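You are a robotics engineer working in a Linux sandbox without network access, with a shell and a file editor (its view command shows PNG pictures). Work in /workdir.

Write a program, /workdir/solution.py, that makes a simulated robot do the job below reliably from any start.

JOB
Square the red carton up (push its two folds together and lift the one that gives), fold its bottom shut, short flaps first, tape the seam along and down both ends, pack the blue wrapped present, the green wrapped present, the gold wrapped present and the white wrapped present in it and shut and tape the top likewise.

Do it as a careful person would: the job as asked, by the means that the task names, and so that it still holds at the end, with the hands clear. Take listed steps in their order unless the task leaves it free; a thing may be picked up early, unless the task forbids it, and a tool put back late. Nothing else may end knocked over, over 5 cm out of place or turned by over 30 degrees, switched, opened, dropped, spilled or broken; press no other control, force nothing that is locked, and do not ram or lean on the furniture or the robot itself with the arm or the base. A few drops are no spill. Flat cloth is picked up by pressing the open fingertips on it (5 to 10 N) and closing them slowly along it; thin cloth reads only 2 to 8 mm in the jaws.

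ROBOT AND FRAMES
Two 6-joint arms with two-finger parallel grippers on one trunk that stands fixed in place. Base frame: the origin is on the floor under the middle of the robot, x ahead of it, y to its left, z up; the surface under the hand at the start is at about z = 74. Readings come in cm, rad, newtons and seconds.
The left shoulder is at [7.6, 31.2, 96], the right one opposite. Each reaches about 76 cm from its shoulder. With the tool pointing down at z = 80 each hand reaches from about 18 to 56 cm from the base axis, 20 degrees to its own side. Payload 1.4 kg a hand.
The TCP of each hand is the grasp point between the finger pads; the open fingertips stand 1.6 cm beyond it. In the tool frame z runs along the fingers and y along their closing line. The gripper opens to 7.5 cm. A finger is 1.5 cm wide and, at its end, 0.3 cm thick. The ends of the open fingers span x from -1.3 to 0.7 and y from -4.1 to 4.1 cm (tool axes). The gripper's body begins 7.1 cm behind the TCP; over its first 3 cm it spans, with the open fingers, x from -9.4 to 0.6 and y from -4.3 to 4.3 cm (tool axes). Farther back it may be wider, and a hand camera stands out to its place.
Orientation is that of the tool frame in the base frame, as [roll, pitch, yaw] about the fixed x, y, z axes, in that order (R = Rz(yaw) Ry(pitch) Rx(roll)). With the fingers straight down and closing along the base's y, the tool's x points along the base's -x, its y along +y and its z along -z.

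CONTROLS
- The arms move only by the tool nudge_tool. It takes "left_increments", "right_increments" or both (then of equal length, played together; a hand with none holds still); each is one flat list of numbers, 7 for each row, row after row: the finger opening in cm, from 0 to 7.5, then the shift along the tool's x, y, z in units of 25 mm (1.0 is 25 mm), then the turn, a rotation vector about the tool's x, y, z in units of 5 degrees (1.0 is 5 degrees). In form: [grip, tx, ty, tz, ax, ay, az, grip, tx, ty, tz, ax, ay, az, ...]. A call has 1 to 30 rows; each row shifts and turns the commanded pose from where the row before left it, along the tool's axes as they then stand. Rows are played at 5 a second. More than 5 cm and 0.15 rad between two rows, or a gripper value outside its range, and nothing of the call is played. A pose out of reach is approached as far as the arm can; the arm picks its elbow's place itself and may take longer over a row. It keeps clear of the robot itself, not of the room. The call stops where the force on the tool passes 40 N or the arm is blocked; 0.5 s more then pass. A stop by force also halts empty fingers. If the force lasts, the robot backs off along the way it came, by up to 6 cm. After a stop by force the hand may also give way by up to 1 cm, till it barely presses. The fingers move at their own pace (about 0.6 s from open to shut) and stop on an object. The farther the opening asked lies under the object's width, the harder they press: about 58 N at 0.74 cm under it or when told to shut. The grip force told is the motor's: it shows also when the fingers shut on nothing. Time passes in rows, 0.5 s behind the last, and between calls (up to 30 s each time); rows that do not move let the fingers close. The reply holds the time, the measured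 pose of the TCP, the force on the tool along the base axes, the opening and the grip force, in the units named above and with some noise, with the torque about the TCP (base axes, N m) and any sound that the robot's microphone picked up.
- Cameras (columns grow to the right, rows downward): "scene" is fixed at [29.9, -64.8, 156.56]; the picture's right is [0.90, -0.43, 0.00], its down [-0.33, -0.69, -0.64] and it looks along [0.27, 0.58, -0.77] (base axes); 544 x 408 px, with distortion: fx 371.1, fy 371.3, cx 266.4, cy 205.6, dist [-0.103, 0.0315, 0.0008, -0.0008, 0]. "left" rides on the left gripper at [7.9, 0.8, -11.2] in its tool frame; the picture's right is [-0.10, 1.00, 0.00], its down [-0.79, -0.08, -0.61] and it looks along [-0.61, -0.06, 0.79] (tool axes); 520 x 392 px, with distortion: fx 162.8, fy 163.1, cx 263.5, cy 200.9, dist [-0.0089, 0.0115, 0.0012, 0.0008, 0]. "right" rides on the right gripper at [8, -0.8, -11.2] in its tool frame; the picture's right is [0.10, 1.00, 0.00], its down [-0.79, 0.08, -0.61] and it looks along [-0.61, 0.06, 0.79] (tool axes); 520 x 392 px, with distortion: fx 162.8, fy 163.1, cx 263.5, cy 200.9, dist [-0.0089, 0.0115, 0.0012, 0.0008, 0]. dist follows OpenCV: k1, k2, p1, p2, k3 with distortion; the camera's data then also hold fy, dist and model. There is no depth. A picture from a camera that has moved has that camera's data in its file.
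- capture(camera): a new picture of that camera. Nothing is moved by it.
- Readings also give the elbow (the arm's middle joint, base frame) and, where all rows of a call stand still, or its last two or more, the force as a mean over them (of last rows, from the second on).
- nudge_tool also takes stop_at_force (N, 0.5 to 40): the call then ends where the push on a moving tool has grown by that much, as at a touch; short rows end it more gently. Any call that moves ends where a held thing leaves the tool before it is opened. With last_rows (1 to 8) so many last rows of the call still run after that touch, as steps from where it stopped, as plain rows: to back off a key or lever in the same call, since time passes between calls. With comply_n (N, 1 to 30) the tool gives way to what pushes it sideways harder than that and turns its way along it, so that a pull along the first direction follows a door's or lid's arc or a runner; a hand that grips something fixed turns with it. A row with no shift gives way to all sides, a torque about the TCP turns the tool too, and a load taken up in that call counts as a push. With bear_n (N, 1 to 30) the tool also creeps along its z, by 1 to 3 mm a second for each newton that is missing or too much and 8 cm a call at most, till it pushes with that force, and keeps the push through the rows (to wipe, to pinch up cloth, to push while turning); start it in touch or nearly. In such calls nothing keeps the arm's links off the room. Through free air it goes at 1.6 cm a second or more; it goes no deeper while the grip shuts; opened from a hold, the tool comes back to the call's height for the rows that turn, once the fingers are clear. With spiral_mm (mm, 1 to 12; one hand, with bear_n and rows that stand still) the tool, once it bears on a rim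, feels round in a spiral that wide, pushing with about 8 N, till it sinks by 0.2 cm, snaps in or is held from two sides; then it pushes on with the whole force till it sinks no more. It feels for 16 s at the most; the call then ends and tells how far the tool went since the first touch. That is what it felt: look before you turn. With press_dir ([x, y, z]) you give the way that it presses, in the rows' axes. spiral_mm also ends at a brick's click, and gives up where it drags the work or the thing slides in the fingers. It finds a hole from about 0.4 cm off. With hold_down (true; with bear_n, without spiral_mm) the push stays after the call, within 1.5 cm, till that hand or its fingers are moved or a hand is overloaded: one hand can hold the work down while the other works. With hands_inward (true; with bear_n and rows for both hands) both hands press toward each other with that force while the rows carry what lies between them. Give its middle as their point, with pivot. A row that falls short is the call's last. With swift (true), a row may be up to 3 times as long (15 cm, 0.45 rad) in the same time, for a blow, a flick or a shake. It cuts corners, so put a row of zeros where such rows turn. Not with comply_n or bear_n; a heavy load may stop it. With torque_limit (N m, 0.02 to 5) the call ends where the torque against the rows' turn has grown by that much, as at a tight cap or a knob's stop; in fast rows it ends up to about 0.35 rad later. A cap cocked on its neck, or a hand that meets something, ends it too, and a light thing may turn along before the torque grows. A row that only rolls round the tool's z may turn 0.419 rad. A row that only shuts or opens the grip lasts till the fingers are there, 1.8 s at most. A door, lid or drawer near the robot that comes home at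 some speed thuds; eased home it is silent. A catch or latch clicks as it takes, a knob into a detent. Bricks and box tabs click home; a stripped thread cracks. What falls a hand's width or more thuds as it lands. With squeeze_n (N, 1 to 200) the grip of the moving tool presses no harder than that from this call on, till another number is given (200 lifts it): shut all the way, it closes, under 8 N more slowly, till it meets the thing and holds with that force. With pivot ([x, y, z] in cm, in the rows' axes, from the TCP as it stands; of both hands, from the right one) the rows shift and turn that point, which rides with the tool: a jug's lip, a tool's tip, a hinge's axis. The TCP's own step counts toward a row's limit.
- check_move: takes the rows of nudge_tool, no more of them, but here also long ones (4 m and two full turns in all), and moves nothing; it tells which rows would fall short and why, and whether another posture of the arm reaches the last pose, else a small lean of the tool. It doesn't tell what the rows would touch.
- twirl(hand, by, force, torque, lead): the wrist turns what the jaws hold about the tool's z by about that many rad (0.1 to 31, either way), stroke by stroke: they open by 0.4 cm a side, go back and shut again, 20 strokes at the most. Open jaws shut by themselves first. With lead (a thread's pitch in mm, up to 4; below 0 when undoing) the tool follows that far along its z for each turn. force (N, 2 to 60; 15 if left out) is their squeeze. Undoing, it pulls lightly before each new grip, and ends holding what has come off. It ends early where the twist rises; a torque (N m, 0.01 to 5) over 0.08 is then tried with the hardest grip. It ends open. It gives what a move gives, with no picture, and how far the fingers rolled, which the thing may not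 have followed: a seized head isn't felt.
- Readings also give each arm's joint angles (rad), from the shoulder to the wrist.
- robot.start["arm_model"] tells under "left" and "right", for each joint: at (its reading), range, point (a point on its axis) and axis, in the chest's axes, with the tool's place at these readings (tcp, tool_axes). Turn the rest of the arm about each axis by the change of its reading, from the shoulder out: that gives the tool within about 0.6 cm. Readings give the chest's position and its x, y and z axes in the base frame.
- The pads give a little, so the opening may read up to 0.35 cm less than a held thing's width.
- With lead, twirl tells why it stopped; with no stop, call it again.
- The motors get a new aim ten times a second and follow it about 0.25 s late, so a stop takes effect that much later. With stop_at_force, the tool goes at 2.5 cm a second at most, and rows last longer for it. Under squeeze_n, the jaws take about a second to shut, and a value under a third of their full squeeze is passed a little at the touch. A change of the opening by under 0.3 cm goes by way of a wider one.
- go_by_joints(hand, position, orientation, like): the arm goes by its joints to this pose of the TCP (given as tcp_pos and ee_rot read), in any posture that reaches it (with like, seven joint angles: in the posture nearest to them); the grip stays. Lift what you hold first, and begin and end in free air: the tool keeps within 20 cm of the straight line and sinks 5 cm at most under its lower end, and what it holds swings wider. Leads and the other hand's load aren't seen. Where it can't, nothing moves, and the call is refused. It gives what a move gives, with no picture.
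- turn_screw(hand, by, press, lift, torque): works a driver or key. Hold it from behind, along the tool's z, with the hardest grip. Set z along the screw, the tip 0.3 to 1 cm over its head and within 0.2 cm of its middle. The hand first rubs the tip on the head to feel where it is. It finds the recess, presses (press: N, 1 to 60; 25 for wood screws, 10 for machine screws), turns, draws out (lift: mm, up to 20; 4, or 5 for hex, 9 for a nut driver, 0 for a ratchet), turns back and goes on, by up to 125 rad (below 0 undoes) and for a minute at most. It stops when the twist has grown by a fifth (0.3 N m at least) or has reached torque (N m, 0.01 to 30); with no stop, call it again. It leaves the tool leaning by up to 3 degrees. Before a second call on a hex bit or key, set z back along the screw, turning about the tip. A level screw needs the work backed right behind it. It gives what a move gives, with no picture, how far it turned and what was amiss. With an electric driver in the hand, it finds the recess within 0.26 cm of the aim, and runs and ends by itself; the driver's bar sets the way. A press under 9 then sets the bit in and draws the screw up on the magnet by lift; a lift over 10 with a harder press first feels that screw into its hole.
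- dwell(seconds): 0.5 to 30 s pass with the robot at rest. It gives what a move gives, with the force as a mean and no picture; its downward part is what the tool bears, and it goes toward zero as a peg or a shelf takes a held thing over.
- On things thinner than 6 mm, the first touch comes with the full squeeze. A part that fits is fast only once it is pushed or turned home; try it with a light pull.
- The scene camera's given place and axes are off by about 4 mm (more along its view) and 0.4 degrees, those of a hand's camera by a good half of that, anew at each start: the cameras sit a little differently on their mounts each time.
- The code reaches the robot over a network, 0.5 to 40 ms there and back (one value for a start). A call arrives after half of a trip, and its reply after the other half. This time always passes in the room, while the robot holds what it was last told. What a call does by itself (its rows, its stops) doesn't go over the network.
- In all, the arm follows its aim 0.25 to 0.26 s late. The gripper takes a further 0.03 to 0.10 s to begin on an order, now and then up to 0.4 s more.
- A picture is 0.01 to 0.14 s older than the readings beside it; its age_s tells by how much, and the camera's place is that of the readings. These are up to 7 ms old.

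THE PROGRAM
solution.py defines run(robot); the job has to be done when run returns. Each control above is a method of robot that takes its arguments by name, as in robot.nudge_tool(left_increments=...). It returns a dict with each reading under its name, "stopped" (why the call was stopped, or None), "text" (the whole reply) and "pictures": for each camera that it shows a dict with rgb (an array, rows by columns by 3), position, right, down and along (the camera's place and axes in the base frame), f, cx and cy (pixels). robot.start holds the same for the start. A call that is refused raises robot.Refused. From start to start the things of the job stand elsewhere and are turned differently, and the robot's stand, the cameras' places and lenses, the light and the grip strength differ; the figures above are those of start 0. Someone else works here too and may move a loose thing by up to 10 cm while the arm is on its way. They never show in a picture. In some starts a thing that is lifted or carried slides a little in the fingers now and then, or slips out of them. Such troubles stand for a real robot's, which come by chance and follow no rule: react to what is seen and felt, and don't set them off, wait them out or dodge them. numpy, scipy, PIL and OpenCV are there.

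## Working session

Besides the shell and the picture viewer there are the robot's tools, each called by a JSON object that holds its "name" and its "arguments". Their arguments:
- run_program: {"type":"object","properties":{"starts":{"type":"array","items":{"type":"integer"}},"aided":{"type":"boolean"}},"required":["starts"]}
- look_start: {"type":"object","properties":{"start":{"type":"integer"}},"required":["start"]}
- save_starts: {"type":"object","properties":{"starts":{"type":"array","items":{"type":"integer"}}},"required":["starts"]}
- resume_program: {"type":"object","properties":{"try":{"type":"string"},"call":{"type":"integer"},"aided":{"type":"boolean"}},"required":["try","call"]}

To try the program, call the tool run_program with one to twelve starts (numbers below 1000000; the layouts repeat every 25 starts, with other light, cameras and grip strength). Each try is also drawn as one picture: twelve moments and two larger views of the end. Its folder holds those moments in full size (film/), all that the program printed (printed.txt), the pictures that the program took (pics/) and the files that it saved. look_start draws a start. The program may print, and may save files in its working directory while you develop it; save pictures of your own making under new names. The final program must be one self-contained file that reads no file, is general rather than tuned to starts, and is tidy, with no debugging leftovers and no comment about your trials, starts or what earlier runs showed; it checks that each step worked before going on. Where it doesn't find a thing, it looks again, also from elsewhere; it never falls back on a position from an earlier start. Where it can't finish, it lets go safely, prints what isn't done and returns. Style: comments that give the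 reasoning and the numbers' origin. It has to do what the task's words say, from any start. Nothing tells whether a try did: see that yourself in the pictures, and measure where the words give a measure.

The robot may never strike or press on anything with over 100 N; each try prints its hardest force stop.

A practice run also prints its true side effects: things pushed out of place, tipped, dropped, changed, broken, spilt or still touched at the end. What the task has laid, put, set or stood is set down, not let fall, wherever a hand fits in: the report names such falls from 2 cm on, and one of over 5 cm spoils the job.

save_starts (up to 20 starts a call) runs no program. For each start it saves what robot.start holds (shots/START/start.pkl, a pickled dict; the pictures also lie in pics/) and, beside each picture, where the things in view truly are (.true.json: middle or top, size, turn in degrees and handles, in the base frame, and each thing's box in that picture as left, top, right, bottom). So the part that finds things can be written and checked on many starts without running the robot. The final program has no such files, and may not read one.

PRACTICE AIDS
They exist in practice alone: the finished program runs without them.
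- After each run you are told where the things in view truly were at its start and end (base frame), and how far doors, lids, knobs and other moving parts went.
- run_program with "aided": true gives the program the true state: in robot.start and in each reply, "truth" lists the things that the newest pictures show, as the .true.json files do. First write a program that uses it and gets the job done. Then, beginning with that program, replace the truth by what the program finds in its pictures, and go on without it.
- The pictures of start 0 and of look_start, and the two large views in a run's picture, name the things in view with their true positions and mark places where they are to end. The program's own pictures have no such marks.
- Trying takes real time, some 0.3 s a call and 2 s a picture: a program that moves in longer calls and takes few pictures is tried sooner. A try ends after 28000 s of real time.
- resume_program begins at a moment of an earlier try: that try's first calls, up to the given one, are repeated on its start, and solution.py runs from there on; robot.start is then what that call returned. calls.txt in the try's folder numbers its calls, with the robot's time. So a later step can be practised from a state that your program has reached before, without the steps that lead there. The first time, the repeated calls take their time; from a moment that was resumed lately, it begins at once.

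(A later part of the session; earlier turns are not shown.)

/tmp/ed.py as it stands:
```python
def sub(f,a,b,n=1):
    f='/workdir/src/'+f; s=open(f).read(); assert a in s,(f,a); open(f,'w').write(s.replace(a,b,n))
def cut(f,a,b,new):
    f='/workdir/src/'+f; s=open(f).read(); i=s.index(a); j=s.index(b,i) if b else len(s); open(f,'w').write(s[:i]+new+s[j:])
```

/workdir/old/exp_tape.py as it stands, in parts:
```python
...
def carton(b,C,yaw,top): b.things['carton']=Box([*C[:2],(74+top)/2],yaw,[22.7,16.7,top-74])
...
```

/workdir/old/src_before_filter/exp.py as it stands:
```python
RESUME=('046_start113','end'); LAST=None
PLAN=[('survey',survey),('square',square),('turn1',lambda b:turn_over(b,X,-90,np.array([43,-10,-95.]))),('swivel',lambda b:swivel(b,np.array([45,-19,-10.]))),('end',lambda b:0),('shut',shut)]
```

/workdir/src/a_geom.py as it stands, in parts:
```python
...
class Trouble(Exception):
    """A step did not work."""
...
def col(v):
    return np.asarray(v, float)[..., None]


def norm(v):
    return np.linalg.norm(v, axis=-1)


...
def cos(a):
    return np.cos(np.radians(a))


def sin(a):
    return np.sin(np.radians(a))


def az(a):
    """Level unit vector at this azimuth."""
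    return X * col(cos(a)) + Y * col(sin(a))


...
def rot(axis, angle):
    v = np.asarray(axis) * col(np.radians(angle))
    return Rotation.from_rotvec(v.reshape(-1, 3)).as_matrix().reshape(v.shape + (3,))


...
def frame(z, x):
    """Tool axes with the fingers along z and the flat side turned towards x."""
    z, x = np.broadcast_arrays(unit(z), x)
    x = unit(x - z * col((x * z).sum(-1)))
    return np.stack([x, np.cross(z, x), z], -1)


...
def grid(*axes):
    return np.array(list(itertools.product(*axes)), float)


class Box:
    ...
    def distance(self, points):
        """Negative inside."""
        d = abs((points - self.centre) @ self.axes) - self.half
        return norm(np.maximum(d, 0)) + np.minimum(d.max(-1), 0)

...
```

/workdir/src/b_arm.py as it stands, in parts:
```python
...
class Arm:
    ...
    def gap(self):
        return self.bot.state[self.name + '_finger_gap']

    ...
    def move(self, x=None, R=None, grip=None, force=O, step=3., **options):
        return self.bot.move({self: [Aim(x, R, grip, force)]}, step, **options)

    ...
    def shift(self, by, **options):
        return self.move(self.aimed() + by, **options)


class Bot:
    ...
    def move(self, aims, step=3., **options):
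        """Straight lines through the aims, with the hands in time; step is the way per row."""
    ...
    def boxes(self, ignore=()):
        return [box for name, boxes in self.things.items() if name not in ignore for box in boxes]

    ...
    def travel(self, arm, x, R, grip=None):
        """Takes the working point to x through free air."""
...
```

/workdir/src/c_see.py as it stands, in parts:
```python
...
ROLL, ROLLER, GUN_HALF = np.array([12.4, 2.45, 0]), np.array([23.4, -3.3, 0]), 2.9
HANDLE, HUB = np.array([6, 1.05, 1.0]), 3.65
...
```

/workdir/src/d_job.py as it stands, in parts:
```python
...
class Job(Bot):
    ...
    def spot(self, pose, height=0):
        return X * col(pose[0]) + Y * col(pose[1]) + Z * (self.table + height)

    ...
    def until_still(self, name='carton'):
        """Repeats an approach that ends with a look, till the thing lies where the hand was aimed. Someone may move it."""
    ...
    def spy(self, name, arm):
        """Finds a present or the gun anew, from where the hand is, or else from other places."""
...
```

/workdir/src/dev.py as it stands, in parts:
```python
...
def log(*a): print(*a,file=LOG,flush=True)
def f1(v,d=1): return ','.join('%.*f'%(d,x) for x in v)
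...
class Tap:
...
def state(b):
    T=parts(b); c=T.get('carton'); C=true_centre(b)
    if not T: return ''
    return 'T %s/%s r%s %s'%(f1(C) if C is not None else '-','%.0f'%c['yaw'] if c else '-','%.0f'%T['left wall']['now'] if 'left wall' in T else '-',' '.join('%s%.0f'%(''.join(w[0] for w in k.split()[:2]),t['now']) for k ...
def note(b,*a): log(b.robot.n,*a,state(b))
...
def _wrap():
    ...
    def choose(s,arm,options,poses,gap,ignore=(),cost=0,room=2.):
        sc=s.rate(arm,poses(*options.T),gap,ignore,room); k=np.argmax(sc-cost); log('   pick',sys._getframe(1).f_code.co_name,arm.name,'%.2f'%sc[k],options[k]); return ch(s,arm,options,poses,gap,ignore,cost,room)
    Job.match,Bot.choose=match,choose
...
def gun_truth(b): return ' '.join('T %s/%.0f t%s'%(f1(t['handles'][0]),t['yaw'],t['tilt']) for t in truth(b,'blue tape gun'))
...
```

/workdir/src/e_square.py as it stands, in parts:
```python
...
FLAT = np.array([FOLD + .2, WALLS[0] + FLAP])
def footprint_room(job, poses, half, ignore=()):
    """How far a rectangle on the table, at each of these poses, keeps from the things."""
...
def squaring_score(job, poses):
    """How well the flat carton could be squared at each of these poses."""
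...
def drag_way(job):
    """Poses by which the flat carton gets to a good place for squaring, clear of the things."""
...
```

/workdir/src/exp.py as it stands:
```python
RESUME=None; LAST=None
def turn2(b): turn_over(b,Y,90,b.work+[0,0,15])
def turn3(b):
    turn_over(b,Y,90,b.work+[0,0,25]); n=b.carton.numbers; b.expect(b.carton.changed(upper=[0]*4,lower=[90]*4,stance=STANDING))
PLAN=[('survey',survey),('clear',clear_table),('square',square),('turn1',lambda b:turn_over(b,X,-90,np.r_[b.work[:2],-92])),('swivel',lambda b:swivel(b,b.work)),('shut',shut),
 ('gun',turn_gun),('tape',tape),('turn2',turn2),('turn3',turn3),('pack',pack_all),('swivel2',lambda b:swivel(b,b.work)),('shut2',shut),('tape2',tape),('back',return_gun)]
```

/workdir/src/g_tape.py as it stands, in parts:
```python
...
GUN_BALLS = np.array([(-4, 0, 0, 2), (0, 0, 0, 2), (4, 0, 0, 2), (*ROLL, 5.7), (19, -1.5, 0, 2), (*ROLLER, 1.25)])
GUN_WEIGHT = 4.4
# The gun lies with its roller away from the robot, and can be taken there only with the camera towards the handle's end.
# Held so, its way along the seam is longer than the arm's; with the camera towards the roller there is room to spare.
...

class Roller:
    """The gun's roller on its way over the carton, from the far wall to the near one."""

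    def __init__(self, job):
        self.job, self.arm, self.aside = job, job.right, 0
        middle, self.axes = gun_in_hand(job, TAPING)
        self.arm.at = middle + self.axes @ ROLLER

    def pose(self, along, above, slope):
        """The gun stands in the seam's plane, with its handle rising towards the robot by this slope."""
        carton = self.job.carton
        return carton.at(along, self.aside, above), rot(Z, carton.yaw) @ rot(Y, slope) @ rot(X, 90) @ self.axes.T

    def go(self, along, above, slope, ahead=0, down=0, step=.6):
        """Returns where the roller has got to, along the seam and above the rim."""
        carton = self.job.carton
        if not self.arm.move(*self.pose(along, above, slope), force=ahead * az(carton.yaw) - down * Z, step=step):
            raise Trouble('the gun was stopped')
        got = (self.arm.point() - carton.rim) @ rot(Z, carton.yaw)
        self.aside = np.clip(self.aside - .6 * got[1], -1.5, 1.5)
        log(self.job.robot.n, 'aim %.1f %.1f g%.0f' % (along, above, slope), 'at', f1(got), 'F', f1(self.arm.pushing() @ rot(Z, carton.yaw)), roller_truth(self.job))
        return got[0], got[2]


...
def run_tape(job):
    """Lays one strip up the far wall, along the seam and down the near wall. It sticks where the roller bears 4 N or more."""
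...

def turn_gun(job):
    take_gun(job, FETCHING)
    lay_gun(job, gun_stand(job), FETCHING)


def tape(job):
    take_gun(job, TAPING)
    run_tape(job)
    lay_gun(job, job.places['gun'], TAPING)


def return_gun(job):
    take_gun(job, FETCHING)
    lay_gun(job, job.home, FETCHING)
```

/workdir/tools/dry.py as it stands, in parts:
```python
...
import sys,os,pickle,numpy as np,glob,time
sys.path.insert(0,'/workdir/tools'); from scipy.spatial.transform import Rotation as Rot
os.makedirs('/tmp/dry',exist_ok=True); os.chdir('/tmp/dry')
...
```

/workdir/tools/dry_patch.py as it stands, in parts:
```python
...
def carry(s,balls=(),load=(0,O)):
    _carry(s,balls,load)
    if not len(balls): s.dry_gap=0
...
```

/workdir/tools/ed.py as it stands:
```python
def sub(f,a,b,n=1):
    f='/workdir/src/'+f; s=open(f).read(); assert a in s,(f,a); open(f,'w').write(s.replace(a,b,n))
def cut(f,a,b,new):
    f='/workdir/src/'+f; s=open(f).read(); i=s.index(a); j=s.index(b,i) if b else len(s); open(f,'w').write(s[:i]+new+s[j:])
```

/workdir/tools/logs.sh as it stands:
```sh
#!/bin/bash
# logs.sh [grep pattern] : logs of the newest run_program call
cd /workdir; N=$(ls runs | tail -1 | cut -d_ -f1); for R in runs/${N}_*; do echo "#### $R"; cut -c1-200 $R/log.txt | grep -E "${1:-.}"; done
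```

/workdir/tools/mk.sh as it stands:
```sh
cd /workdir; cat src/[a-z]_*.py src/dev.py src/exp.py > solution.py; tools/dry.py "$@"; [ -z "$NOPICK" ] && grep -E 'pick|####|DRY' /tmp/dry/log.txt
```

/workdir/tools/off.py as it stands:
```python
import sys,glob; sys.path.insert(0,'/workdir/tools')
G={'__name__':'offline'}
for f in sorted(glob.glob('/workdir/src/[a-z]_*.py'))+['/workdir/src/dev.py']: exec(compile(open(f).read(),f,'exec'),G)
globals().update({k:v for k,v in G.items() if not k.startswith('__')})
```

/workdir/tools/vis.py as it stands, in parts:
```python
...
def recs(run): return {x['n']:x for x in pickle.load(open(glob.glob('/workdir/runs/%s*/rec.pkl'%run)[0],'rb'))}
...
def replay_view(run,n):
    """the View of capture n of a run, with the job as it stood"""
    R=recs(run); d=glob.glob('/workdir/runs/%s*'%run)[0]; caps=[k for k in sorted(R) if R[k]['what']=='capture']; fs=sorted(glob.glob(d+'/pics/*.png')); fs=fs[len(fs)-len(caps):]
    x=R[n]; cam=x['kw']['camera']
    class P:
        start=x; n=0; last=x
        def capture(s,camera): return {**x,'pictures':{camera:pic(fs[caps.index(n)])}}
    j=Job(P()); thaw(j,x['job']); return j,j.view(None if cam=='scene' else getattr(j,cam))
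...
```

```bash
cd /workdir; python3 - <<'E'
import sys; sys.path.insert(0,'/workdir/tools')
from ed import *
cut('g_tape.py','# The gun lies with','class Roller','''# A hold is the side of the camera (1 towards the roller) and the lean of the fingers. The gun can be fetched only with
# the camera towards the handle's end. Held so, its way along the seam is longer than the arm's, so it is regripped.
TAPING = 1, 15


def on_handle(job, pose, face, lean, above=0):
    """The right hand on the gun's handle, close to the roll, where the gun's weight twists it least."""
    ahead = az(pose[2])
    return job.spot(pose, GUN_HALF - .3 + above) + 4.5 * ahead, frame(ahead * col(sin(lean)) - Z * col(cos(lean)), face * ahead)


def gun_in_hand(job, hold):
    """The middle of the handle and the gun's axes, in tool axes."""
    x, R = on_handle(job, O, *hold)
    return (job.spot(O, GUN_HALF) - x) @ R, R.T


def fetching(job, *poses):
    """The hold for taking the gun from, or to, these poses."""
    job.right.at, leans = O, grid(range(15, 46, 5))
    return -1, job.choose(job.right, leans, lambda lean: [on_handle(job, pose, -1, lean, above) for pose in poses for above in (0, 6)],
                          6, ('gun', 'arm'), leans[:, 0] / 100, .5)[0]


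def take_gun(job, hold):
    arm, tilts = job.right, grid(range(0, 31, 5))
    for _ in job.until_still('gun'):
        def over(tilt):
            return on_handle(job, job.places['gun'], hold[0], hold[1] + tilt, 12)

        arm.at = O
        job.travel(arm, *over(*job.choose(arm, tilts, lambda tilt: [over(tilt)], 6, cost=tilts[:, 0] / 100)), 6)
        job.spy('gun', arm)
    arm.at = O
    job.travel(arm, *on_handle(job, job.places['gun'], *hold, 6), 6)
    for above in (3.5, 0):
        arm.move(*on_handle(job, job.places['gun'], *hold, above), step=1)
    arm.move(grip=0)
    if abs(arm.gap() - 2 * HANDLE[1]) > .6:
        raise Trouble('the hand missed the gun')
    note(job, 'gun gap', arm.gap(), f1(job.places['gun']), gun_truth(job))
    middle, axes = gun_in_hand(job, hold)
    arm.carry(np.c_[middle + GUN_BALLS[:, :3] @ axes.T, GUN_BALLS[:, 3]], (GUN_WEIGHT, middle + axes @ (10 * X)))
    del job.things['gun']
    arm.shift(5 * Z, step=1)


def lay_gun(job, pose, hold):
    arm = job.right
    arm.at = O
    job.travel(arm, *on_handle(job, pose, *hold, 5))
    arm.move(*on_handle(job, pose, *hold, .5), step=1)
    # The table takes the weight before the fingers open.
    arm.carry()
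    arm.move(*on_handle(job, pose, *hold), step=.25)
    arm.move(grip=6)
    arm.shift(6 * Z, step=1.5)
    job.note('gun', pose)


def gun_stand(job, hold):
    """A free place on the table where the gun lies across the arm's way, and can be held from either side."""
    arm, poses = job.right, grid(np.arange(job.front + 3, 58, 2), np.arange(-72, -24, 2), range(-130, 131, 10))
    balls = job.spot(poses.T, GUN_HALF)[:, None] + GUN_BALLS[:, :3] @ np.swapaxes(rot(Z, poses[:, 2]), 1, 2)
    room = [balls[..., 0] - job.front, balls[..., 1] - job.side + 97, norm(balls[..., :2] - job.work[:2]) - 20]
    room = (np.min(room + [box.distance(balls) for box in job.boxes(('gun',))], 0) - GUN_BALLS[:, 3]).min(1)
    poses, room, arm.at = poses[room > 0], room[room > 0], O
    return job.choose(arm, poses, lambda *pose: [on_handle(job, pose, *one, above) for one in (hold, TAPING) for above in (0, 8)],
                      6, ('gun', 'arm'), np.maximum(1 - room / 5, 0) + norm(poses - job.home) / 400, .5)


''')
cut('g_tape.py','def turn_gun',None,'''def turn_gun(job):
    hold = fetching(job, job.places['gun'])
    stand = gun_stand(job, hold)
    take_gun(job, hold)
    lay_gun(job, stand, hold)


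def tape(job):
    take_gun(job, TAPING)
    run_tape(job)
    lay_gun(job, job.places['gun'], TAPING)


def return_gun(job):
    hold = fetching(job, job.places['gun'], job.home)
    take_gun(job, hold)
    lay_gun(job, job.home, hold)
''')
sub('dev.py',"log('   pick',sys._getframe(1).f_code.co_name,","log('   pick',sys._getframe(1+(os.getcwd()=='/tmp/dry')).f_code.co_name,")
E
tools/mk.sh 101 | tail -n +22 | cut -c1-200
```

```text
   pick __init__ right 1.00 [70. 20. 35.]
   pick __init__ left 1.00 [70. 20. 35.]
   pick fetching right 1.00 [30.]
   pick gun_stand right 1.00 [ 40.3 -62.   30. ]
   pick take_gun right 1.00 [0.]
   pick take_gun right 1.00 [0.]
   pick flatten left 1.00 [-20.  62.]
   pick hold_aside left 1.00 [ -5. -70.  46.]
   pick turn_over left 1.00 [ 0. 35. 25. -1.]
DRY why [m0.08 stand/ball20 0.7] [m0.16 stand/ball20 2.3] [m0.21 stand/ball20 3.5] [m0.48 stand/ball22 6.2] [m0.56 stand/ball22 7.3] [m0.30 stand/ball22 6.7] [m0.17 stand/ball22 6.1] [m0.17 stand/ball
   pick turn_over right 0.29 [50. 45. 15.  1.]
   pick turn_over left 0.90 [10. 15. 45.  1.]
   pick turn_over right 0.73 [30. 25. 45. -1.]
   pick swivel right 1.00 [  0. -10.   1.  -1.   1.]
   pick hold blue right 1.00 [ 0. 56.]
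   pick pack right 1.00 [0.]
   pick hold green right 1.00 [ 0. 56.]
   pick pack right 1.00 [0.]
   pick swivel right 0.96 [  0. -20.   1.   1.   1.]
   pick swivel right 0.76 [-3. 10. -1.  1.  1.]
   pick hold gold left 1.00 [180.  56.]
   pick place gold 1.18 0.60 [53.3  9.  15. ]
   pick hold gold right 0.92 [ 0. 48.]
   pick pack right 1.00 [0.]
   pick hold white right 0.96 [ 0. 52.]
   pick pack right 1.00 [0.]
   pick swivel right 1.00 [  0. -10.   1.  -1.  -1.]
DRY why [m0.88 carton/ball18 4.4] [m0.90 carton/ball10 2.9] [m1.02 carton/ball17 3.6] [m1.07 carton/ball17 2.3] [m1.14 carton/ball17 0.6] [m0.95 carton/ball17 0.5]
   pick __init__ right 0.32 [80. 30. 70.]
   pick __init__ left 1.00 [ 0. 35. 60.]
   pick lock_short_flaps left 1.00 [42.]
   pick lock_short_flaps right 0.96 [82. 54.]
   pick __init__ right 1.00 [90. 20. 35.]
   pick __init__ left 1.00 [70. 20. 35.]
   pick take_gun right 1.00 [0.]
   pick flatten left 1.00 [-20.  62.]
   pick hold_aside left 1.00 [ -5. -80.  46.]
   pick fetching right 1.00 [30.]
   pick take_gun right 1.00 [0.]
```

```bash
cd /workdir; cat > tools/low.sh <<'E'
#!/bin/bash
# low.sh starts... : dry-runs in two processes, shows failures and low ratings
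cd /workdir; cat src/[a-z]_*.py src/dev.py src/exp.py > solution.py
tools/dry.py "$@" 2>&1 | cut -c1-170
awk '/####/{printf "\n%s:",$2} /pick place/{printf " [%s>%s]",$3,$4} /pick hold /{if($5<0.3)printf " hold %s %s %s;",$3,$4,$5} /pick/&&$2!="hold"&&$2!="place"{if($4<0.25)printf " %s %s %s;",$2,$3,$4}' /tmp/dry/log.txt; echo
E
chmod +x tools/low.sh; time tools/low.sh $(seq 100 111)
```

```text
100   line 1105 lay_out(job)
  line 1097 drag(job, way[:9])
  line 1078 job.travel(arm, poses[0][0] + 4 * Z, poses[0][1], 0)
  line 375 way, room = self.route(arm, goal, max(grip, arm.gap()))
  line 366 raise Trouble('no free way for the %s hand' % arm.name)
 Trouble('no free way for the right hand')
101 dry ok sim 776 cpu 26.7
102 dry ok sim 747 cpu 21.0
103   line 1105 lay_out(job)
  line 1097 drag(job, way[:9])
  line 1078 job.travel(arm, poses[0][0] + 4 * Z, poses[0][1], 0)
  line 373 raise Trouble('the %s hand cannot reach %s' % (arm.name, np.round(x)))
 Trouble('the left hand cannot reach [ 36. -23.  79.]')
104   line 1749 move_present(job, name)
  line 1731 dip = take_present(job, arm, name, MOVING_DIPS)
  line 1664 raise Trouble('the %s present cannot be reached' % name)
 Trouble('the white present cannot be reached')
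105   line 1794 pack(job, 'gold', 1)
  line 1760 move_present(job, name)
  line 1731 dip = take_present(job, arm, name, MOVING_DIPS)
  line 1664 raise Trouble('the %s present cannot be reached' % name)
 Trouble('the gold present cannot be reached')
106   line 1749 move_present(job, name)
  line 1731 dip = take_present(job, arm, name, MOVING_DIPS)
  line 1664 raise Trouble('the %s present cannot be reached' % name)
 Trouble('the green present cannot be reached')
107 dry ok sim 777 cpu 23.6
108 dry ok sim 778 cpu 28.4
109   line 1791 pack(job, 'green', 1)
  line 1772 job.travel(arm, *over(FLAP + 6, tilt))
  line 375 way, room = self.route(arm, goal, max(grip, arm.gap()))
  line 366 raise Trouble('no free way for the %s hand' % arm.name)
 Trouble('no free way for the right hand')
110   line 1614 run_tape(job)
  line 1601 job.left.shift(6 * Z + 8 * az(job.carton.yaw + 90), step=2)
 Trouble('the left hand cannot reach [ 48.   3. 100.]')
111 dry ok sim 798 cpu 23.3

100: hold white left -0.15; [white>1.10] hold gold right 0.07; [gold>1.08]
101: [blue>1.19] [white>1.10] turn_over right 0.24; [gold>1.18]
102: [gold>1.17] [blue>0.63]
103: [blue>1.01] hold gold left -0.01; [gold>0.16]
104: hold white left -0.99;
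105: [blue>-0.11] [gold>0.25] [gold>0.30] hold gold left -1.02;
106: hold green left -1.41;
107: [blue>1.19] [gold>1.20] [white>1.18]
108: [blue>1.10] [green>1.19] [white>1.13]
109: turn_over right 0.00; turn_over right 0.18; [green>1.18]
110:
111: [green>1.19] hold gold right 0.07; [gold>1.04] hold blue left 0.08; [blue>0.96] [white>1.16]
real	3m16.532s
user	3m1.996s
sys	0m14.673s
```

{"name": "run_program", "arguments": {"starts": [101,107], "aided": true}}

```text
start 101: the program ran to its end; ended at 271 s after 155 calls; force stops 0; side effects: none; picture: runs/052_start101/film.png
truly, at the start (base frame, cm): red carton middle [49.6, -23.3, 74.2], turned -78.0 degrees; wrapped present middle [36.0, 3.9, 75.9], turned -14.0 degrees; red carton inside top [45.2, -24.3, 82.3], turned -78.0 degrees; wrapped present middle [36.9, 16.5, 76.0], turned -100.0 degrees; wrapped present middle [53.6, 11.4, 75.7], turned 150.0 degrees; wrapped present middle [49.3, 0.7, 76.0], turned 114.0 degrees; red carton left bottom flap middle [40.4, -22.2, 74.8], turned to 0.0 degrees (shut 90.0, open 0.0); red carton front bottom flap middle [40.7, -25.2, 74.2], turned to 0.0 degrees (shut 90.0, open 0.0); red carton left wall middle [49.0, -20.4, 74.8], turned to 2.0 degrees (shut 90.0, open 0.0); red carton back bottom flap middle [44.0, -40.9, 75.1], turned to 0.0 degrees (shut 90.0, open 0.0); red carton left top flap middle [57.5, -18.6, 74.8], turned to 0.0 degrees (shut 90.0, open 0.0); red carton back wall middle [52.9, -39.0, 75.1], turned to 178.0 degrees (shut 90.0, open 0.0); red carton front top flap middle [58.5, -21.5, 74.2], turned to 0.0 degrees (shut 90.0, open 0.0); kettle switch middle [63.8, 51.3, 85.8], turned to 0.0 degrees (shut 0.0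, open 14.0); red carton back top flap middle [61.8, -37.1, 75.1], turned to 0.0 degrees (shut 90.0, open 0.0)
truly, at the end (base frame, cm): red carton middle [38.5, -13.3, 87.1], turned -63.0 degrees; wrapped present middle [34.2, 6.4, 75.9], turned 15.0 degrees; wrapped present middle [36.9, 16.5, 76.0], turned -100.0 degrees; wrapped present middle [53.6, 11.4, 75.7], turned 150.0 degrees; wrapped present middle [44.9, 14.6, 76.0], turned -118.0 degrees; red carton left wall middle [41.6, -2.9, 87.1], turned to 65.0 degrees (shut 90.0, open 0.0); red carton left bottom flap middle [41.6, -2.9, 95.9], turned to 0.3 degrees (shut 90.0, open 0.0); red carton left top flap middle [41.6, -2.9, 78.4], turned to 0.0 degrees (shut 90.0, open 0.0); red carton right wall middle [51.8, -22.8, 87.1], turned to 65.0 degrees (shut 90.0, open 0.0); red carton right bottom flap middle [51.7, -22.8, 95.9], turned to -0.0 degrees (shut 90.0, open 0.0); red carton right top flap middle [51.7, -22.8, 78.4], turned to -0.1 degrees (shut 90.0, open 0.0); red carton front bottom flap middle [38.5, -13.3, 96.3], turned to 0.0 degrees (shut 90.0, open 0.0); red carton front top flap middle [38.5, -13.3, 78.0], turned to 0.3 degrees (shut 90.0, open 0.0); red carton back wall middle [54.8, -12.4, 87.1], turned to 115.0 degrees (shut 90.0, open 0.0); red carton back bottom flap middle [54.8, -12.4, 96.3], turned to 0.0 degrees (shut 90.0, open 0.0); red carton back top flap middle [54.8, -12.4, 78.0], turned to 0.5 degrees (shut 90.0, open 0.0)
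truly, parts that move: red carton left bottom flap turns from 90 (shut) to 0 (open) degrees: 0 at the start, 0 to 0.5 on the way, 0.3 at the end; red carton front bottom flap turns from 90 (shut) to 0 (open) degrees: 0 at the start, -0.1 to 0.1 on the way, 0 at the end; red carton left wall turns from 90 (shut) to 0 (open) degrees: 2 at the start, 2 to 135 on the way, 65 at the end; red carton back bottom flap turns from 90 (shut) to 0 (open) degrees: 0 at the start, 0 to 0 on the way, 0 at the end; red carton left top flap turns from 90 (shut) to 0 (open) degrees: 0 at the start, 0 to 0 on the way, 0 at the end; red carton back wall turns from 90 (shut) to 0 (open) degrees: 178 at the start, 45 to 178 on the way, 115 at the end; red carton front top flap turns from 90 (shut) to 0 (open) degrees: 0 at the start, 0 to 0.3 on the way, 0.3 at the end; kettle switch turns from 0 (shut) to 14 (open) degrees: 0 at the start, 0 to 0 on the way, 0 at the end

start 107: the program ran to its end; ended at 196 s after 115 calls; force stops 0; side effects: none; picture: runs/052_start107/film.png
truly, at the start (base frame, cm): red carton middle [34.7, -17.6, 74.2], turned -93.0 degrees; wrapped present middle [35.7, 4.8, 75.9], turned -113.0 degrees; red carton inside top [30.3, -17.4, 82.3], turned -93.0 degrees; wrapped present middle [34.6, 18.2, 76.0], turned 103.0 degrees; wrapped present middle [47.5, 6.3, 75.7], turned -84.0 degrees; wrapped present middle [52.3, 15.6, 76.0], turned 17.0 degrees; red carton left wall middle [34.9, -14.6, 74.8], turned to 2.0 degrees (shut 90.0, open 0.0); red carton left top flap middle [43.6, -15.1, 74.8], turned to 0.0 degrees (shut 90.0, open 0.0); red carton left bottom flap middle [26.2, -14.1, 74.8], turned to 0.0 degrees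 (shut 90.0, open 0.0); red carton front top flap middle [43.8, -18.2, 74.2], turned to 0.0 degrees (shut 90.0, open 0.0); red carton front bottom flap middle [25.6, -17.1, 74.2], turned to 0.0 degrees (shut 90.0, open 0.0); kettle switch middle [58.8, 51.3, 85.8], turned to 0.0 degrees (shut 0.0, open 14.0); red carton back wall middle [33.8, -33.6, 75.1], turned to 178.0 degrees (shut 90.0, open 0.0); red carton back top flap middle [42.9, -34.1, 75.1], turned to 0.0 degrees (shut 90.0, open 0.0); red carton back bottom flap middle [24.7, -33.0, 75.1], turned to 0.0 degrees (shut 90.0, open 0.0); kettle middle [68.5, 53.7, 93.4], turned -90.0 degrees
truly, at the end (base frame, cm): red carton middle [35.9, -11.2, 74.2], turned -102.0 degrees; wrapped present middle [35.6, 7.1, 75.9], turned 5.0 degrees; wrapped present middle [34.6, 18.2, 76.0], turned 103.0 degrees; wrapped present middle [47.5, 6.3, 75.7], turned -84.0 degrees; wrapped present middle [52.3, 15.6, 76.0], turned 17.0 degrees; red carton back wall middle [34.9, -15.7, 89.8], turned to 107.1 degrees (shut 90.0, open 0.0); red carton right wall middle [33.0, -24.4, 82.0], turned to 72.9 degrees (shut 90.0, open 0.0); red carton left bottom flap middle [29.2, -0.8, 82.0], turned to 1.4 degrees (shut 90.0, open 0.0); red carton back top flap middle [43.8, -17.7, 89.8], turned to 0.3 degrees (shut 90.0, open 0.0); red carton right top flap middle [41.5, -26.2, 81.9], turned to 0.1 degrees (shut 90.0, open 0.0); red carton back bottom flap middle [26.0, -13.8, 89.8], turned to 0.0 degrees (shut 90.0, open 0.0); red carton right bottom flap middle [24.4, -22.5, 81.9], turned to 0.0 degrees (shut 90.0, open 0.0); red carton left wall middle [37.8, -2.5, 82.1], turned to 72.9 degrees (shut 90.0, open 0.0); red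 carton left top flap middle [46.3, -4.4, 82.1], turned to 0.0 degrees (shut 90.0, open 0.0); red carton front bottom flap middle [26.9, -9.2, 74.2], turned to 0.1 degrees (shut 90.0, open 0.0); blue tape gun middle [53.9, -57.0, 76.9], turned -14.0 degrees
truly, parts that move: red carton left wall turns from 90 (shut) to 0 (open) degrees: 2 at the start, 2 to 122.7 on the way, 72.9 at the end; red carton left top flap turns from 90 (shut) to 0 (open) degrees: 0 at the start, 0 to 0 on the way, 0 at the end; red carton left bottom flap turns from 90 (shut) to 0 (open) degrees: 0 at the start, 0 to 1.8 on the way, 1.4 at the end; red carton front top flap turns from 90 (shut) to 0 (open) degrees: 0 at the start, 0 to 0.1 on the way, 0.1 at the end; red carton front bottom flap turns from 90 (shut) to 0 (open) degrees: 0 at the start, -0.1 to 0.1 on the way, 0.1 at the end; kettle switch turns from 0 (shut) to 14 (open) degrees: 0 at the start, 0 to 0 on the way, 0 at the end; red carton back wall turns from 90 (shut) to 0 (open) degrees: 178 at the start, 57.3 to 178 on the way, 107.1 at the end; red carton back top flap turns from 90 (shut) to 0 (open) degrees: 0 at the start, 0 to 0.5 on the way, 0.3 at the end
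```

```bash
cd /workdir; tools/logs.sh | cut -c1-170 | grep -v "pick" | awk '/####/{n=0} {print}' | head -90
```

```text
#### runs/052_start101
== survey 0 t0
5 see 51.5,-31.2,74.6/-78 r2 f0,0,0,0 q0.81 l 0.3,-0.4,0.5,-1.1,-1.5,-1.7 r 0.1,-0.0,-0.4,-1.1,0.2,3.5 T 51.2,-31.1,74.7/-78 r2  
8 see 51.5,-31.1,74.6/-78 r2 f0,0,0,0 q0.74 r -0.3,-0.1,-0.3,-0.4,0.8,3.7 T 51.2,-31.1,74.7/-78 r2  
11 see 51.5,-31.1,74.6/-78 r2 f0,0,0,0 q0.83 l 0.3,-0.3,0.5,-0.9,-1.2,-1.6 T 51.2,-31.1,74.7/-78 r2  
== clear 11 t10
18 took blue gap 5.19 36.9,3.6,166.4 T 36.1,3.9,75.9/-13 t0 T 51.2,-31.1,74.7/-78 r2 
31 took white gap 5.43 50.3,0.1,112.0 T 49.3,0.7,76.0/114 t0 T 51.2,-31.1,74.7/-78 r2 
== square 37 t55
45 see 42.7,-24.8,74.6/-100 r2 f0,0,0,0 q0.86 l -0.0,-0.3,0.4,-0.5,-1.4,-1.5 r -0.3,-0.2,-0.3,-1.6,1.1,3.2 T 42.3,-24.9,74.7/-100 r2  
53 see 36.9,-24.6,74.6/-99 r2 f0,0,0,0 q0.85 l -0.1,-0.3,0.4,-0.9,-1.6,-1.7 r -0.3,-0.2,-0.3,-1.6,1.1,3.3 T 36.5,-24.5,74.7/-99 r2  
61 see 36.4,-24.3,74.6/-100 r2 f0,0,0,0 q0.89 l -0.2,-0.3,0.3,-0.7,-1.5,-1.5 r -0.3,-0.2,-0.3,-1.5,1.2,3.2 T 36.2,-24.3,74.7/-100 r2  
69 see 36.2,-24.4,74.6/-99 r2 f0,0,0,0 q0.86 l -0.2,-0.3,0.3,-1.0,-1.7,-1.8 r -0.3,-0.2,-0.2,-1.6,1.1,3.3 T 35.9,-24.3,74.7/-99 r2  
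77 see 36.0,-24.0,74.6/-101 r2 f0,0,0,0 q0.86 l -0.2,-0.2,0.3,-0.9,-1.6,-1.5 r -0.3,-0.3,-0.2,-1.6,1.2,3.2 T 35.7,-24.0,74.7/-101 r2  
85 see 35.8,-23.9,74.6/-101 r2 f0,0,0,0 q0.87 l -0.2,-0.2,0.3,-1.0,-1.7,-1.6 r -0.3,-0.3,-0.2,-1.7,1.1,3.2 T 35.6,-24.0,74.7/-101 r2  
93 see 35.8,-23.8,74.6/-102 r2 f0,0,0,0 q0.84 l -0.2,-0.2,0.3,-1.0,-1.7,-1.6 r -0.4,-0.2,-0.3,-1.6,1.2,3.3 T 35.5,-23.8,74.7/-102 r2  
101 see 35.8,-23.8,74.6/-102 r2 f0,0,0,0 q0.83 l -0.2,-0.2,0.3,-1.1,-1.8,-1.7 r -0.4,-0.2,-0.2,-1.6,1.3,3.3 T 35.5,-23.8,74.7/-102 r2  
106 see 35.6,-23.7,74.6/-102 r2 f0,0,0,0 q0.80 l 0.0,-0.1,0.3,-1.4,-2.8,-1.7 r -0.1,-0.2,-0.3,-0.1,-2.2,2.8 T 35.5,-23.8,74.7/-102 r2  
114 see 37.5,-23.9,74.6/-101 r2 f0,0,0,0 q0.87 l -0.1,-0.2,0.2,-1.1,-1.8,-1.7 r -0.3,-0.2,-0.3,-1.5,1.0,3.2 T 37.2,-24.0,74.7/-101 r2  
119 see 37.3,-23.9,74.6/-101 r2 f0,0,0,0 q0.82 l 0.1,-0.0,0.2,-1.5,-3.0,-1.8 r -0.1,-0.2,-0.4,0.0,-2.3,2.8 T 37.2,-24.0,74.7/-101 r2  
140 see 39.1,-14.9,82.3/-99 r93 f0,0,0,0 q0.79 l 0.2,-0.4,0.3,-1.2,-1.7,-2.1 r 0.0,-0.4,-0.2,-1.0,0.2,3.5 T 38.8,-15.1,82.3/-99 r92  
== turn1 140 t238
146 see 39.4,-15.4,82.3/-100 r93 f0,0,0,0 q0.83 l -0.4,0.2,0.7,-0.4,-2.9,-1.4 r -0.2,0.2,-0.4,-1.3,-3.2,0.5 T 38.8,-15.1,82.3/-99 r92  
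154 see 46.4,-12.6,87.0/-63 r79 f0,0,0,0 q0.37 l 0.4,0.1,-0.2,-1.4,-3.4,-0.8 r -1.1,0.5,0.2,1.5,-1.4,2.8 T 46.6,-12.9,87.1/-63 r65  4s
TROUBLE the carton is not as expected
#### runs/052_start107
== survey 0 t0
5 see 34.2,-25.6,74.6/-93 r2 f0,0,0,0 q0.86 l -0.9,0.9,-1.0,2.6,3.3,-0.4 r 0.2,-0.5,-0.0,-2.1,-0.3,1.5 T 34.2,-25.6,74.7/-93 r2  
8 see 34.2,-25.6,74.6/-93 r2 f0,0,0,0 q0.78 r 0.0,-0.3,-0.0,-1.8,0.4,1.6 T 34.2,-25.6,74.7/-93 r2  
11 see 34.2,-25.6,74.6/-93 r2 f0,0,0,0 q0.87 l -0.7,1.3,-1.2,3.0,3.1,-0.3 T 34.2,-25.6,74.7/-93 r2  
== clear 11 t10
18 took blue gap 5.18 34.6,4.6,67.7 T 36.0,4.7,75.9/-112 t0 T 34.2,-25.6,74.7/-93 r2 
== square 24 t39
32 see 31.2,-24.1,74.6/-100 r2 f0,0,0,0 q0.87 l 0.1,1.8,-1.8,4.4,1.3,-0.3 r -0.0,-0.4,-0.0,-2.2,0.4,1.1 T 31.6,-24.0,74.7/-101 r2  
40 see 31.1,-24.1,74.6/-99 r2 f0,0,0,0 q0.82 l 0.1,1.8,-1.8,4.4,1.5,-0.4 r -0.0,-0.4,0.0,-2.2,0.3,1.0 T 31.4,-24.0,74.7/-100 r2  
48 see 31.2,-24.0,74.6/-101 r2 f0,0,0,0 q0.84 l 0.1,1.8,-1.8,4.3,1.6,-0.4 r -0.0,-0.4,0.1,-2.2,0.3,0.9 T 31.4,-24.0,74.7/-101 r2  
56 see 31.1,-24.0,74.6/-100 r2 f0,0,0,0 q0.84 l 0.1,1.8,-1.8,4.4,1.6,-0.5 r -0.1,-0.3,0.1,-2.2,0.2,1.0 T 31.3,-24.0,74.7/-100 r2  
64 see 31.1,-23.8,74.6/-102 r2 f0,0,0,0 q0.86 l 0.0,1.8,-1.8,4.3,1.7,-0.5 r -0.1,-0.3,0.1,-2.2,0.3,0.9 T 31.5,-23.8,74.7/-102 r2  
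72 see 31.1,-23.9,74.6/-100 r2 f0,0,0,0 q0.83 l 0.1,1.8,-1.8,4.4,1.6,-0.5 r -0.1,-0.3,0.1,-2.3,0.2,0.8 T 31.3,-24.0,74.7/-101 r2  
80 see 30.9,-23.9,74.6/-99 r2 f0,0,0,0 q0.86 l 0.1,1.8,-1.8,4.4,1.6,-0.5 r -0.1,-0.3,0.1,-2.3,0.2,0.8 T 31.1,-23.9,74.7/-100 r2  
88 see 33.6,-23.9,74.6/-98 r2 f0,0,0,0 q0.83 l 0.1,1.8,-1.8,4.3,1.8,-0.4 r -0.1,-0.2,0.1,-2.2,0.1,0.8 T 33.9,-23.9,74.7/-99 r2  
93 see 33.5,-23.6,74.6/-98 r2 f0,0,0,0 q0.78 l -0.4,1.4,-1.2,2.1,2.4,-0.6 r -0.3,-0.3,-0.4,-2.0,-0.2,2.9 T 33.9,-23.9,74.7/-99 r2  
114 see 35.1,-13.6,82.0/-102 r72 f0,0,0,0 q0.80 l -0.6,1.0,-1.1,2.6,3.8,-0.8 r -0.0,-0.5,0.0,-2.6,-0.3,1.4 T 35.4,-13.4,82.0/-102 r73  
TROUBLE the carton did not stay square
```

```bash
cd /workdir; cat > /tmp/a.py <<'E'
import sys; sys.path.insert(0,'/workdir/tools')
from vis import *
for run,n in (('052_start101',75),('052_start107',46)):
    j,v=replay_view(run,n); now=j.carton.numbers[None,:3]
    print(now,j.front,squaring_score(j,now),footprint_room(j,now,FLAT),{k[:2]:f1(p,0) for k,p in j.places.items()})
    w=drag_way(j); print(w,squaring_score(j,w),footprint_room(j,w,FLAT))
E
python3 /tmp/a.py; grep -A3 "^146" runs/052_start101/log.txt | cut -c1-200; grep -B3 "^146" runs/052_start101/log.txt | cut -c1-200 | head -3; python3 - <<'E'
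import sys; sys.path.insert(0,'/workdir/tools')
from vis import *
class B: pass
for run,a,b in (('052_start101',146,152),('052_start107',94,111)):
  R=recs(run)
  for n in range(a,b):
    x=R[n]; o=B(); o.robot=B(); o.robot.last=x
    print(n,x['what'][:5],'L',f1(x['left_tcp_pos']),'R',f1(x['right_tcp_pos']),state(o))
E
```

```text
[[  33.21  -22.87 -105.39]] 25.48884094019249 [-0.86] [4.14] {'le': '71,-17,-6', 'gu': '50,-58,-5', 'bl': '35,6,15', 'gr': '37,17,79', 'go': '54,12,152', 'wh': '46,15,60'}
[[  33.21  -22.87 -105.39]] [-0.86] [4.14]
[[  28.09  -22.58 -105.33]] 19.735051103930523 [-1.05] [5.] {'le': '58,-19,-2', 'gu': '45,-56,-13', 'bl': '34,6,15', 'gr': '34,18,103', 'go': '47,6,96', 'wh': '52,16,16'}
[[  28.09  -22.58 -105.33]] [-1.05] [5.]
146 see 39.4,-15.4,82.3/-100 r93 f0,0,0,0 q0.83 l -0.4,0.2,0.7,-0.4,-2.9,-1.4 r -0.2,0.2,-0.4,-1.3,-3.2,0.5 T 38.8,-15.1,82.3/-99 r92  
154 see 46.4,-12.6,87.0/-63 r79 f0,0,0,0 q0.37 l 0.4,0.1,-0.2,-1.4,-3.4,-0.8 r -1.1,0.5,0.2,1.5,-1.4,2.8 T 46.6,-12.9,87.1/-63 r65  4s
TROUBLE the carton is not as expected
== turn1 140 t238
   pick turn_over left 1.00 [30. 35. 25.  1.]
   pick turn_over right 0.29 [20. 25. 45. -1.]
146 captu L 41.2,1.9,81.6 R 35.8,-31.6,82.8 T 38.8,-15.1,82.3/-99 r92 
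147 nudge L 41.7,-0.6,82.2 R 36.4,-30.3,82.5 T 38.8,-15.1,82.3/-99 r92 
148 nudge L 41.3,-2.6,82.4 R 36.9,-28.4,82.7 T 39.1,-15.1,82.4/-99 r90 
149 nudge L 41.8,-1.2,90.6 R 41.4,-24.8,90.9 T 45.2,-13.1,88.6/-67 r58 
150 nudge L 41.8,-1.5,90.5 R 41.6,-24.2,90.9 T 46.0,-13.1,88.2/-62 r55 
151 nudge L 42.4,4.1,87.3 R 41.7,-29.8,87.8 T 46.6,-12.9,87.1/-63 r65 
94 nudge L 35.1,-3.6,78.5 R 28.4,-44.7,77.8 T 33.9,-23.9,74.7/-99 r2 
95 nudge L 34.6,-3.0,76.3 R 28.5,-45.0,76.3 T 33.9,-23.9,74.7/-99 r2 
96 nudge L 34.3,-4.3,76.5 R 28.7,-44.1,76.3 T 33.9,-23.9,74.7/-99 r2 
97 nudge L 34.2,-4.5,76.4 R 28.6,-43.2,76.5 T 34.0,-23.4,74.7/-100 r2 
98 nudge L 34.2,-4.5,76.4 R 28.6,-43.0,79.0 T 34.0,-23.4,75.9/-100 r2 
99 nudge L 34.2,-4.5,76.5 R 28.8,-42.4,82.1 T 34.0,-23.1,77.4/-100 r4 
100 nudge L 34.2,-4.4,76.4 R 29.0,-41.8,84.4 T 34.1,-22.8,78.6/-99 r5 
101 nudge L 34.2,-4.3,76.4 R 29.8,-40.1,87.6 T 34.6,-21.9,80.2/-99 r24 
102 nudge L 34.2,-4.3,76.4 R 29.9,-34.9,90.8 T 34.6,-19.3,81.8/-100 r58 
103 nudge L 34.2,-4.3,76.4 R 30.0,-32.1,92.2 T 34.7,-18.0,82.6/-101 r68 
104 nudge L 34.2,-4.3,76.4 R 30.6,-30.7,91.0 T 35.0,-16.8,82.3/-100 r80 
105 nudge L 34.2,-4.3,76.4 R 30.9,-27.4,91.1 T 35.2,-15.1,82.4/-100 r93 
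106 nudge L 35.8,6.2,91.7 R 30.9,-27.3,91.1 T 35.0,-15.0,82.3/-99 r92 
107 nudge L 36.1,6.4,91.7 R 32.8,-15.4,88.3 T 36.8,-6.9,81.1/-102 r122 
108 dwell L 36.1,6.4,91.7 R 32.8,-15.4,88.3 T 36.8,-6.9,81.1/-102 r123 
109 nudge L 36.1,6.4,91.8 R 28.6,-36.3,98.9 T 35.4,-13.4,82.0/-102 r73 
110 nudge L 36.1,6.4,91.8 R 31.3,-37.8,107.3 T 35.4,-13.4,82.0/-102 r73 
```

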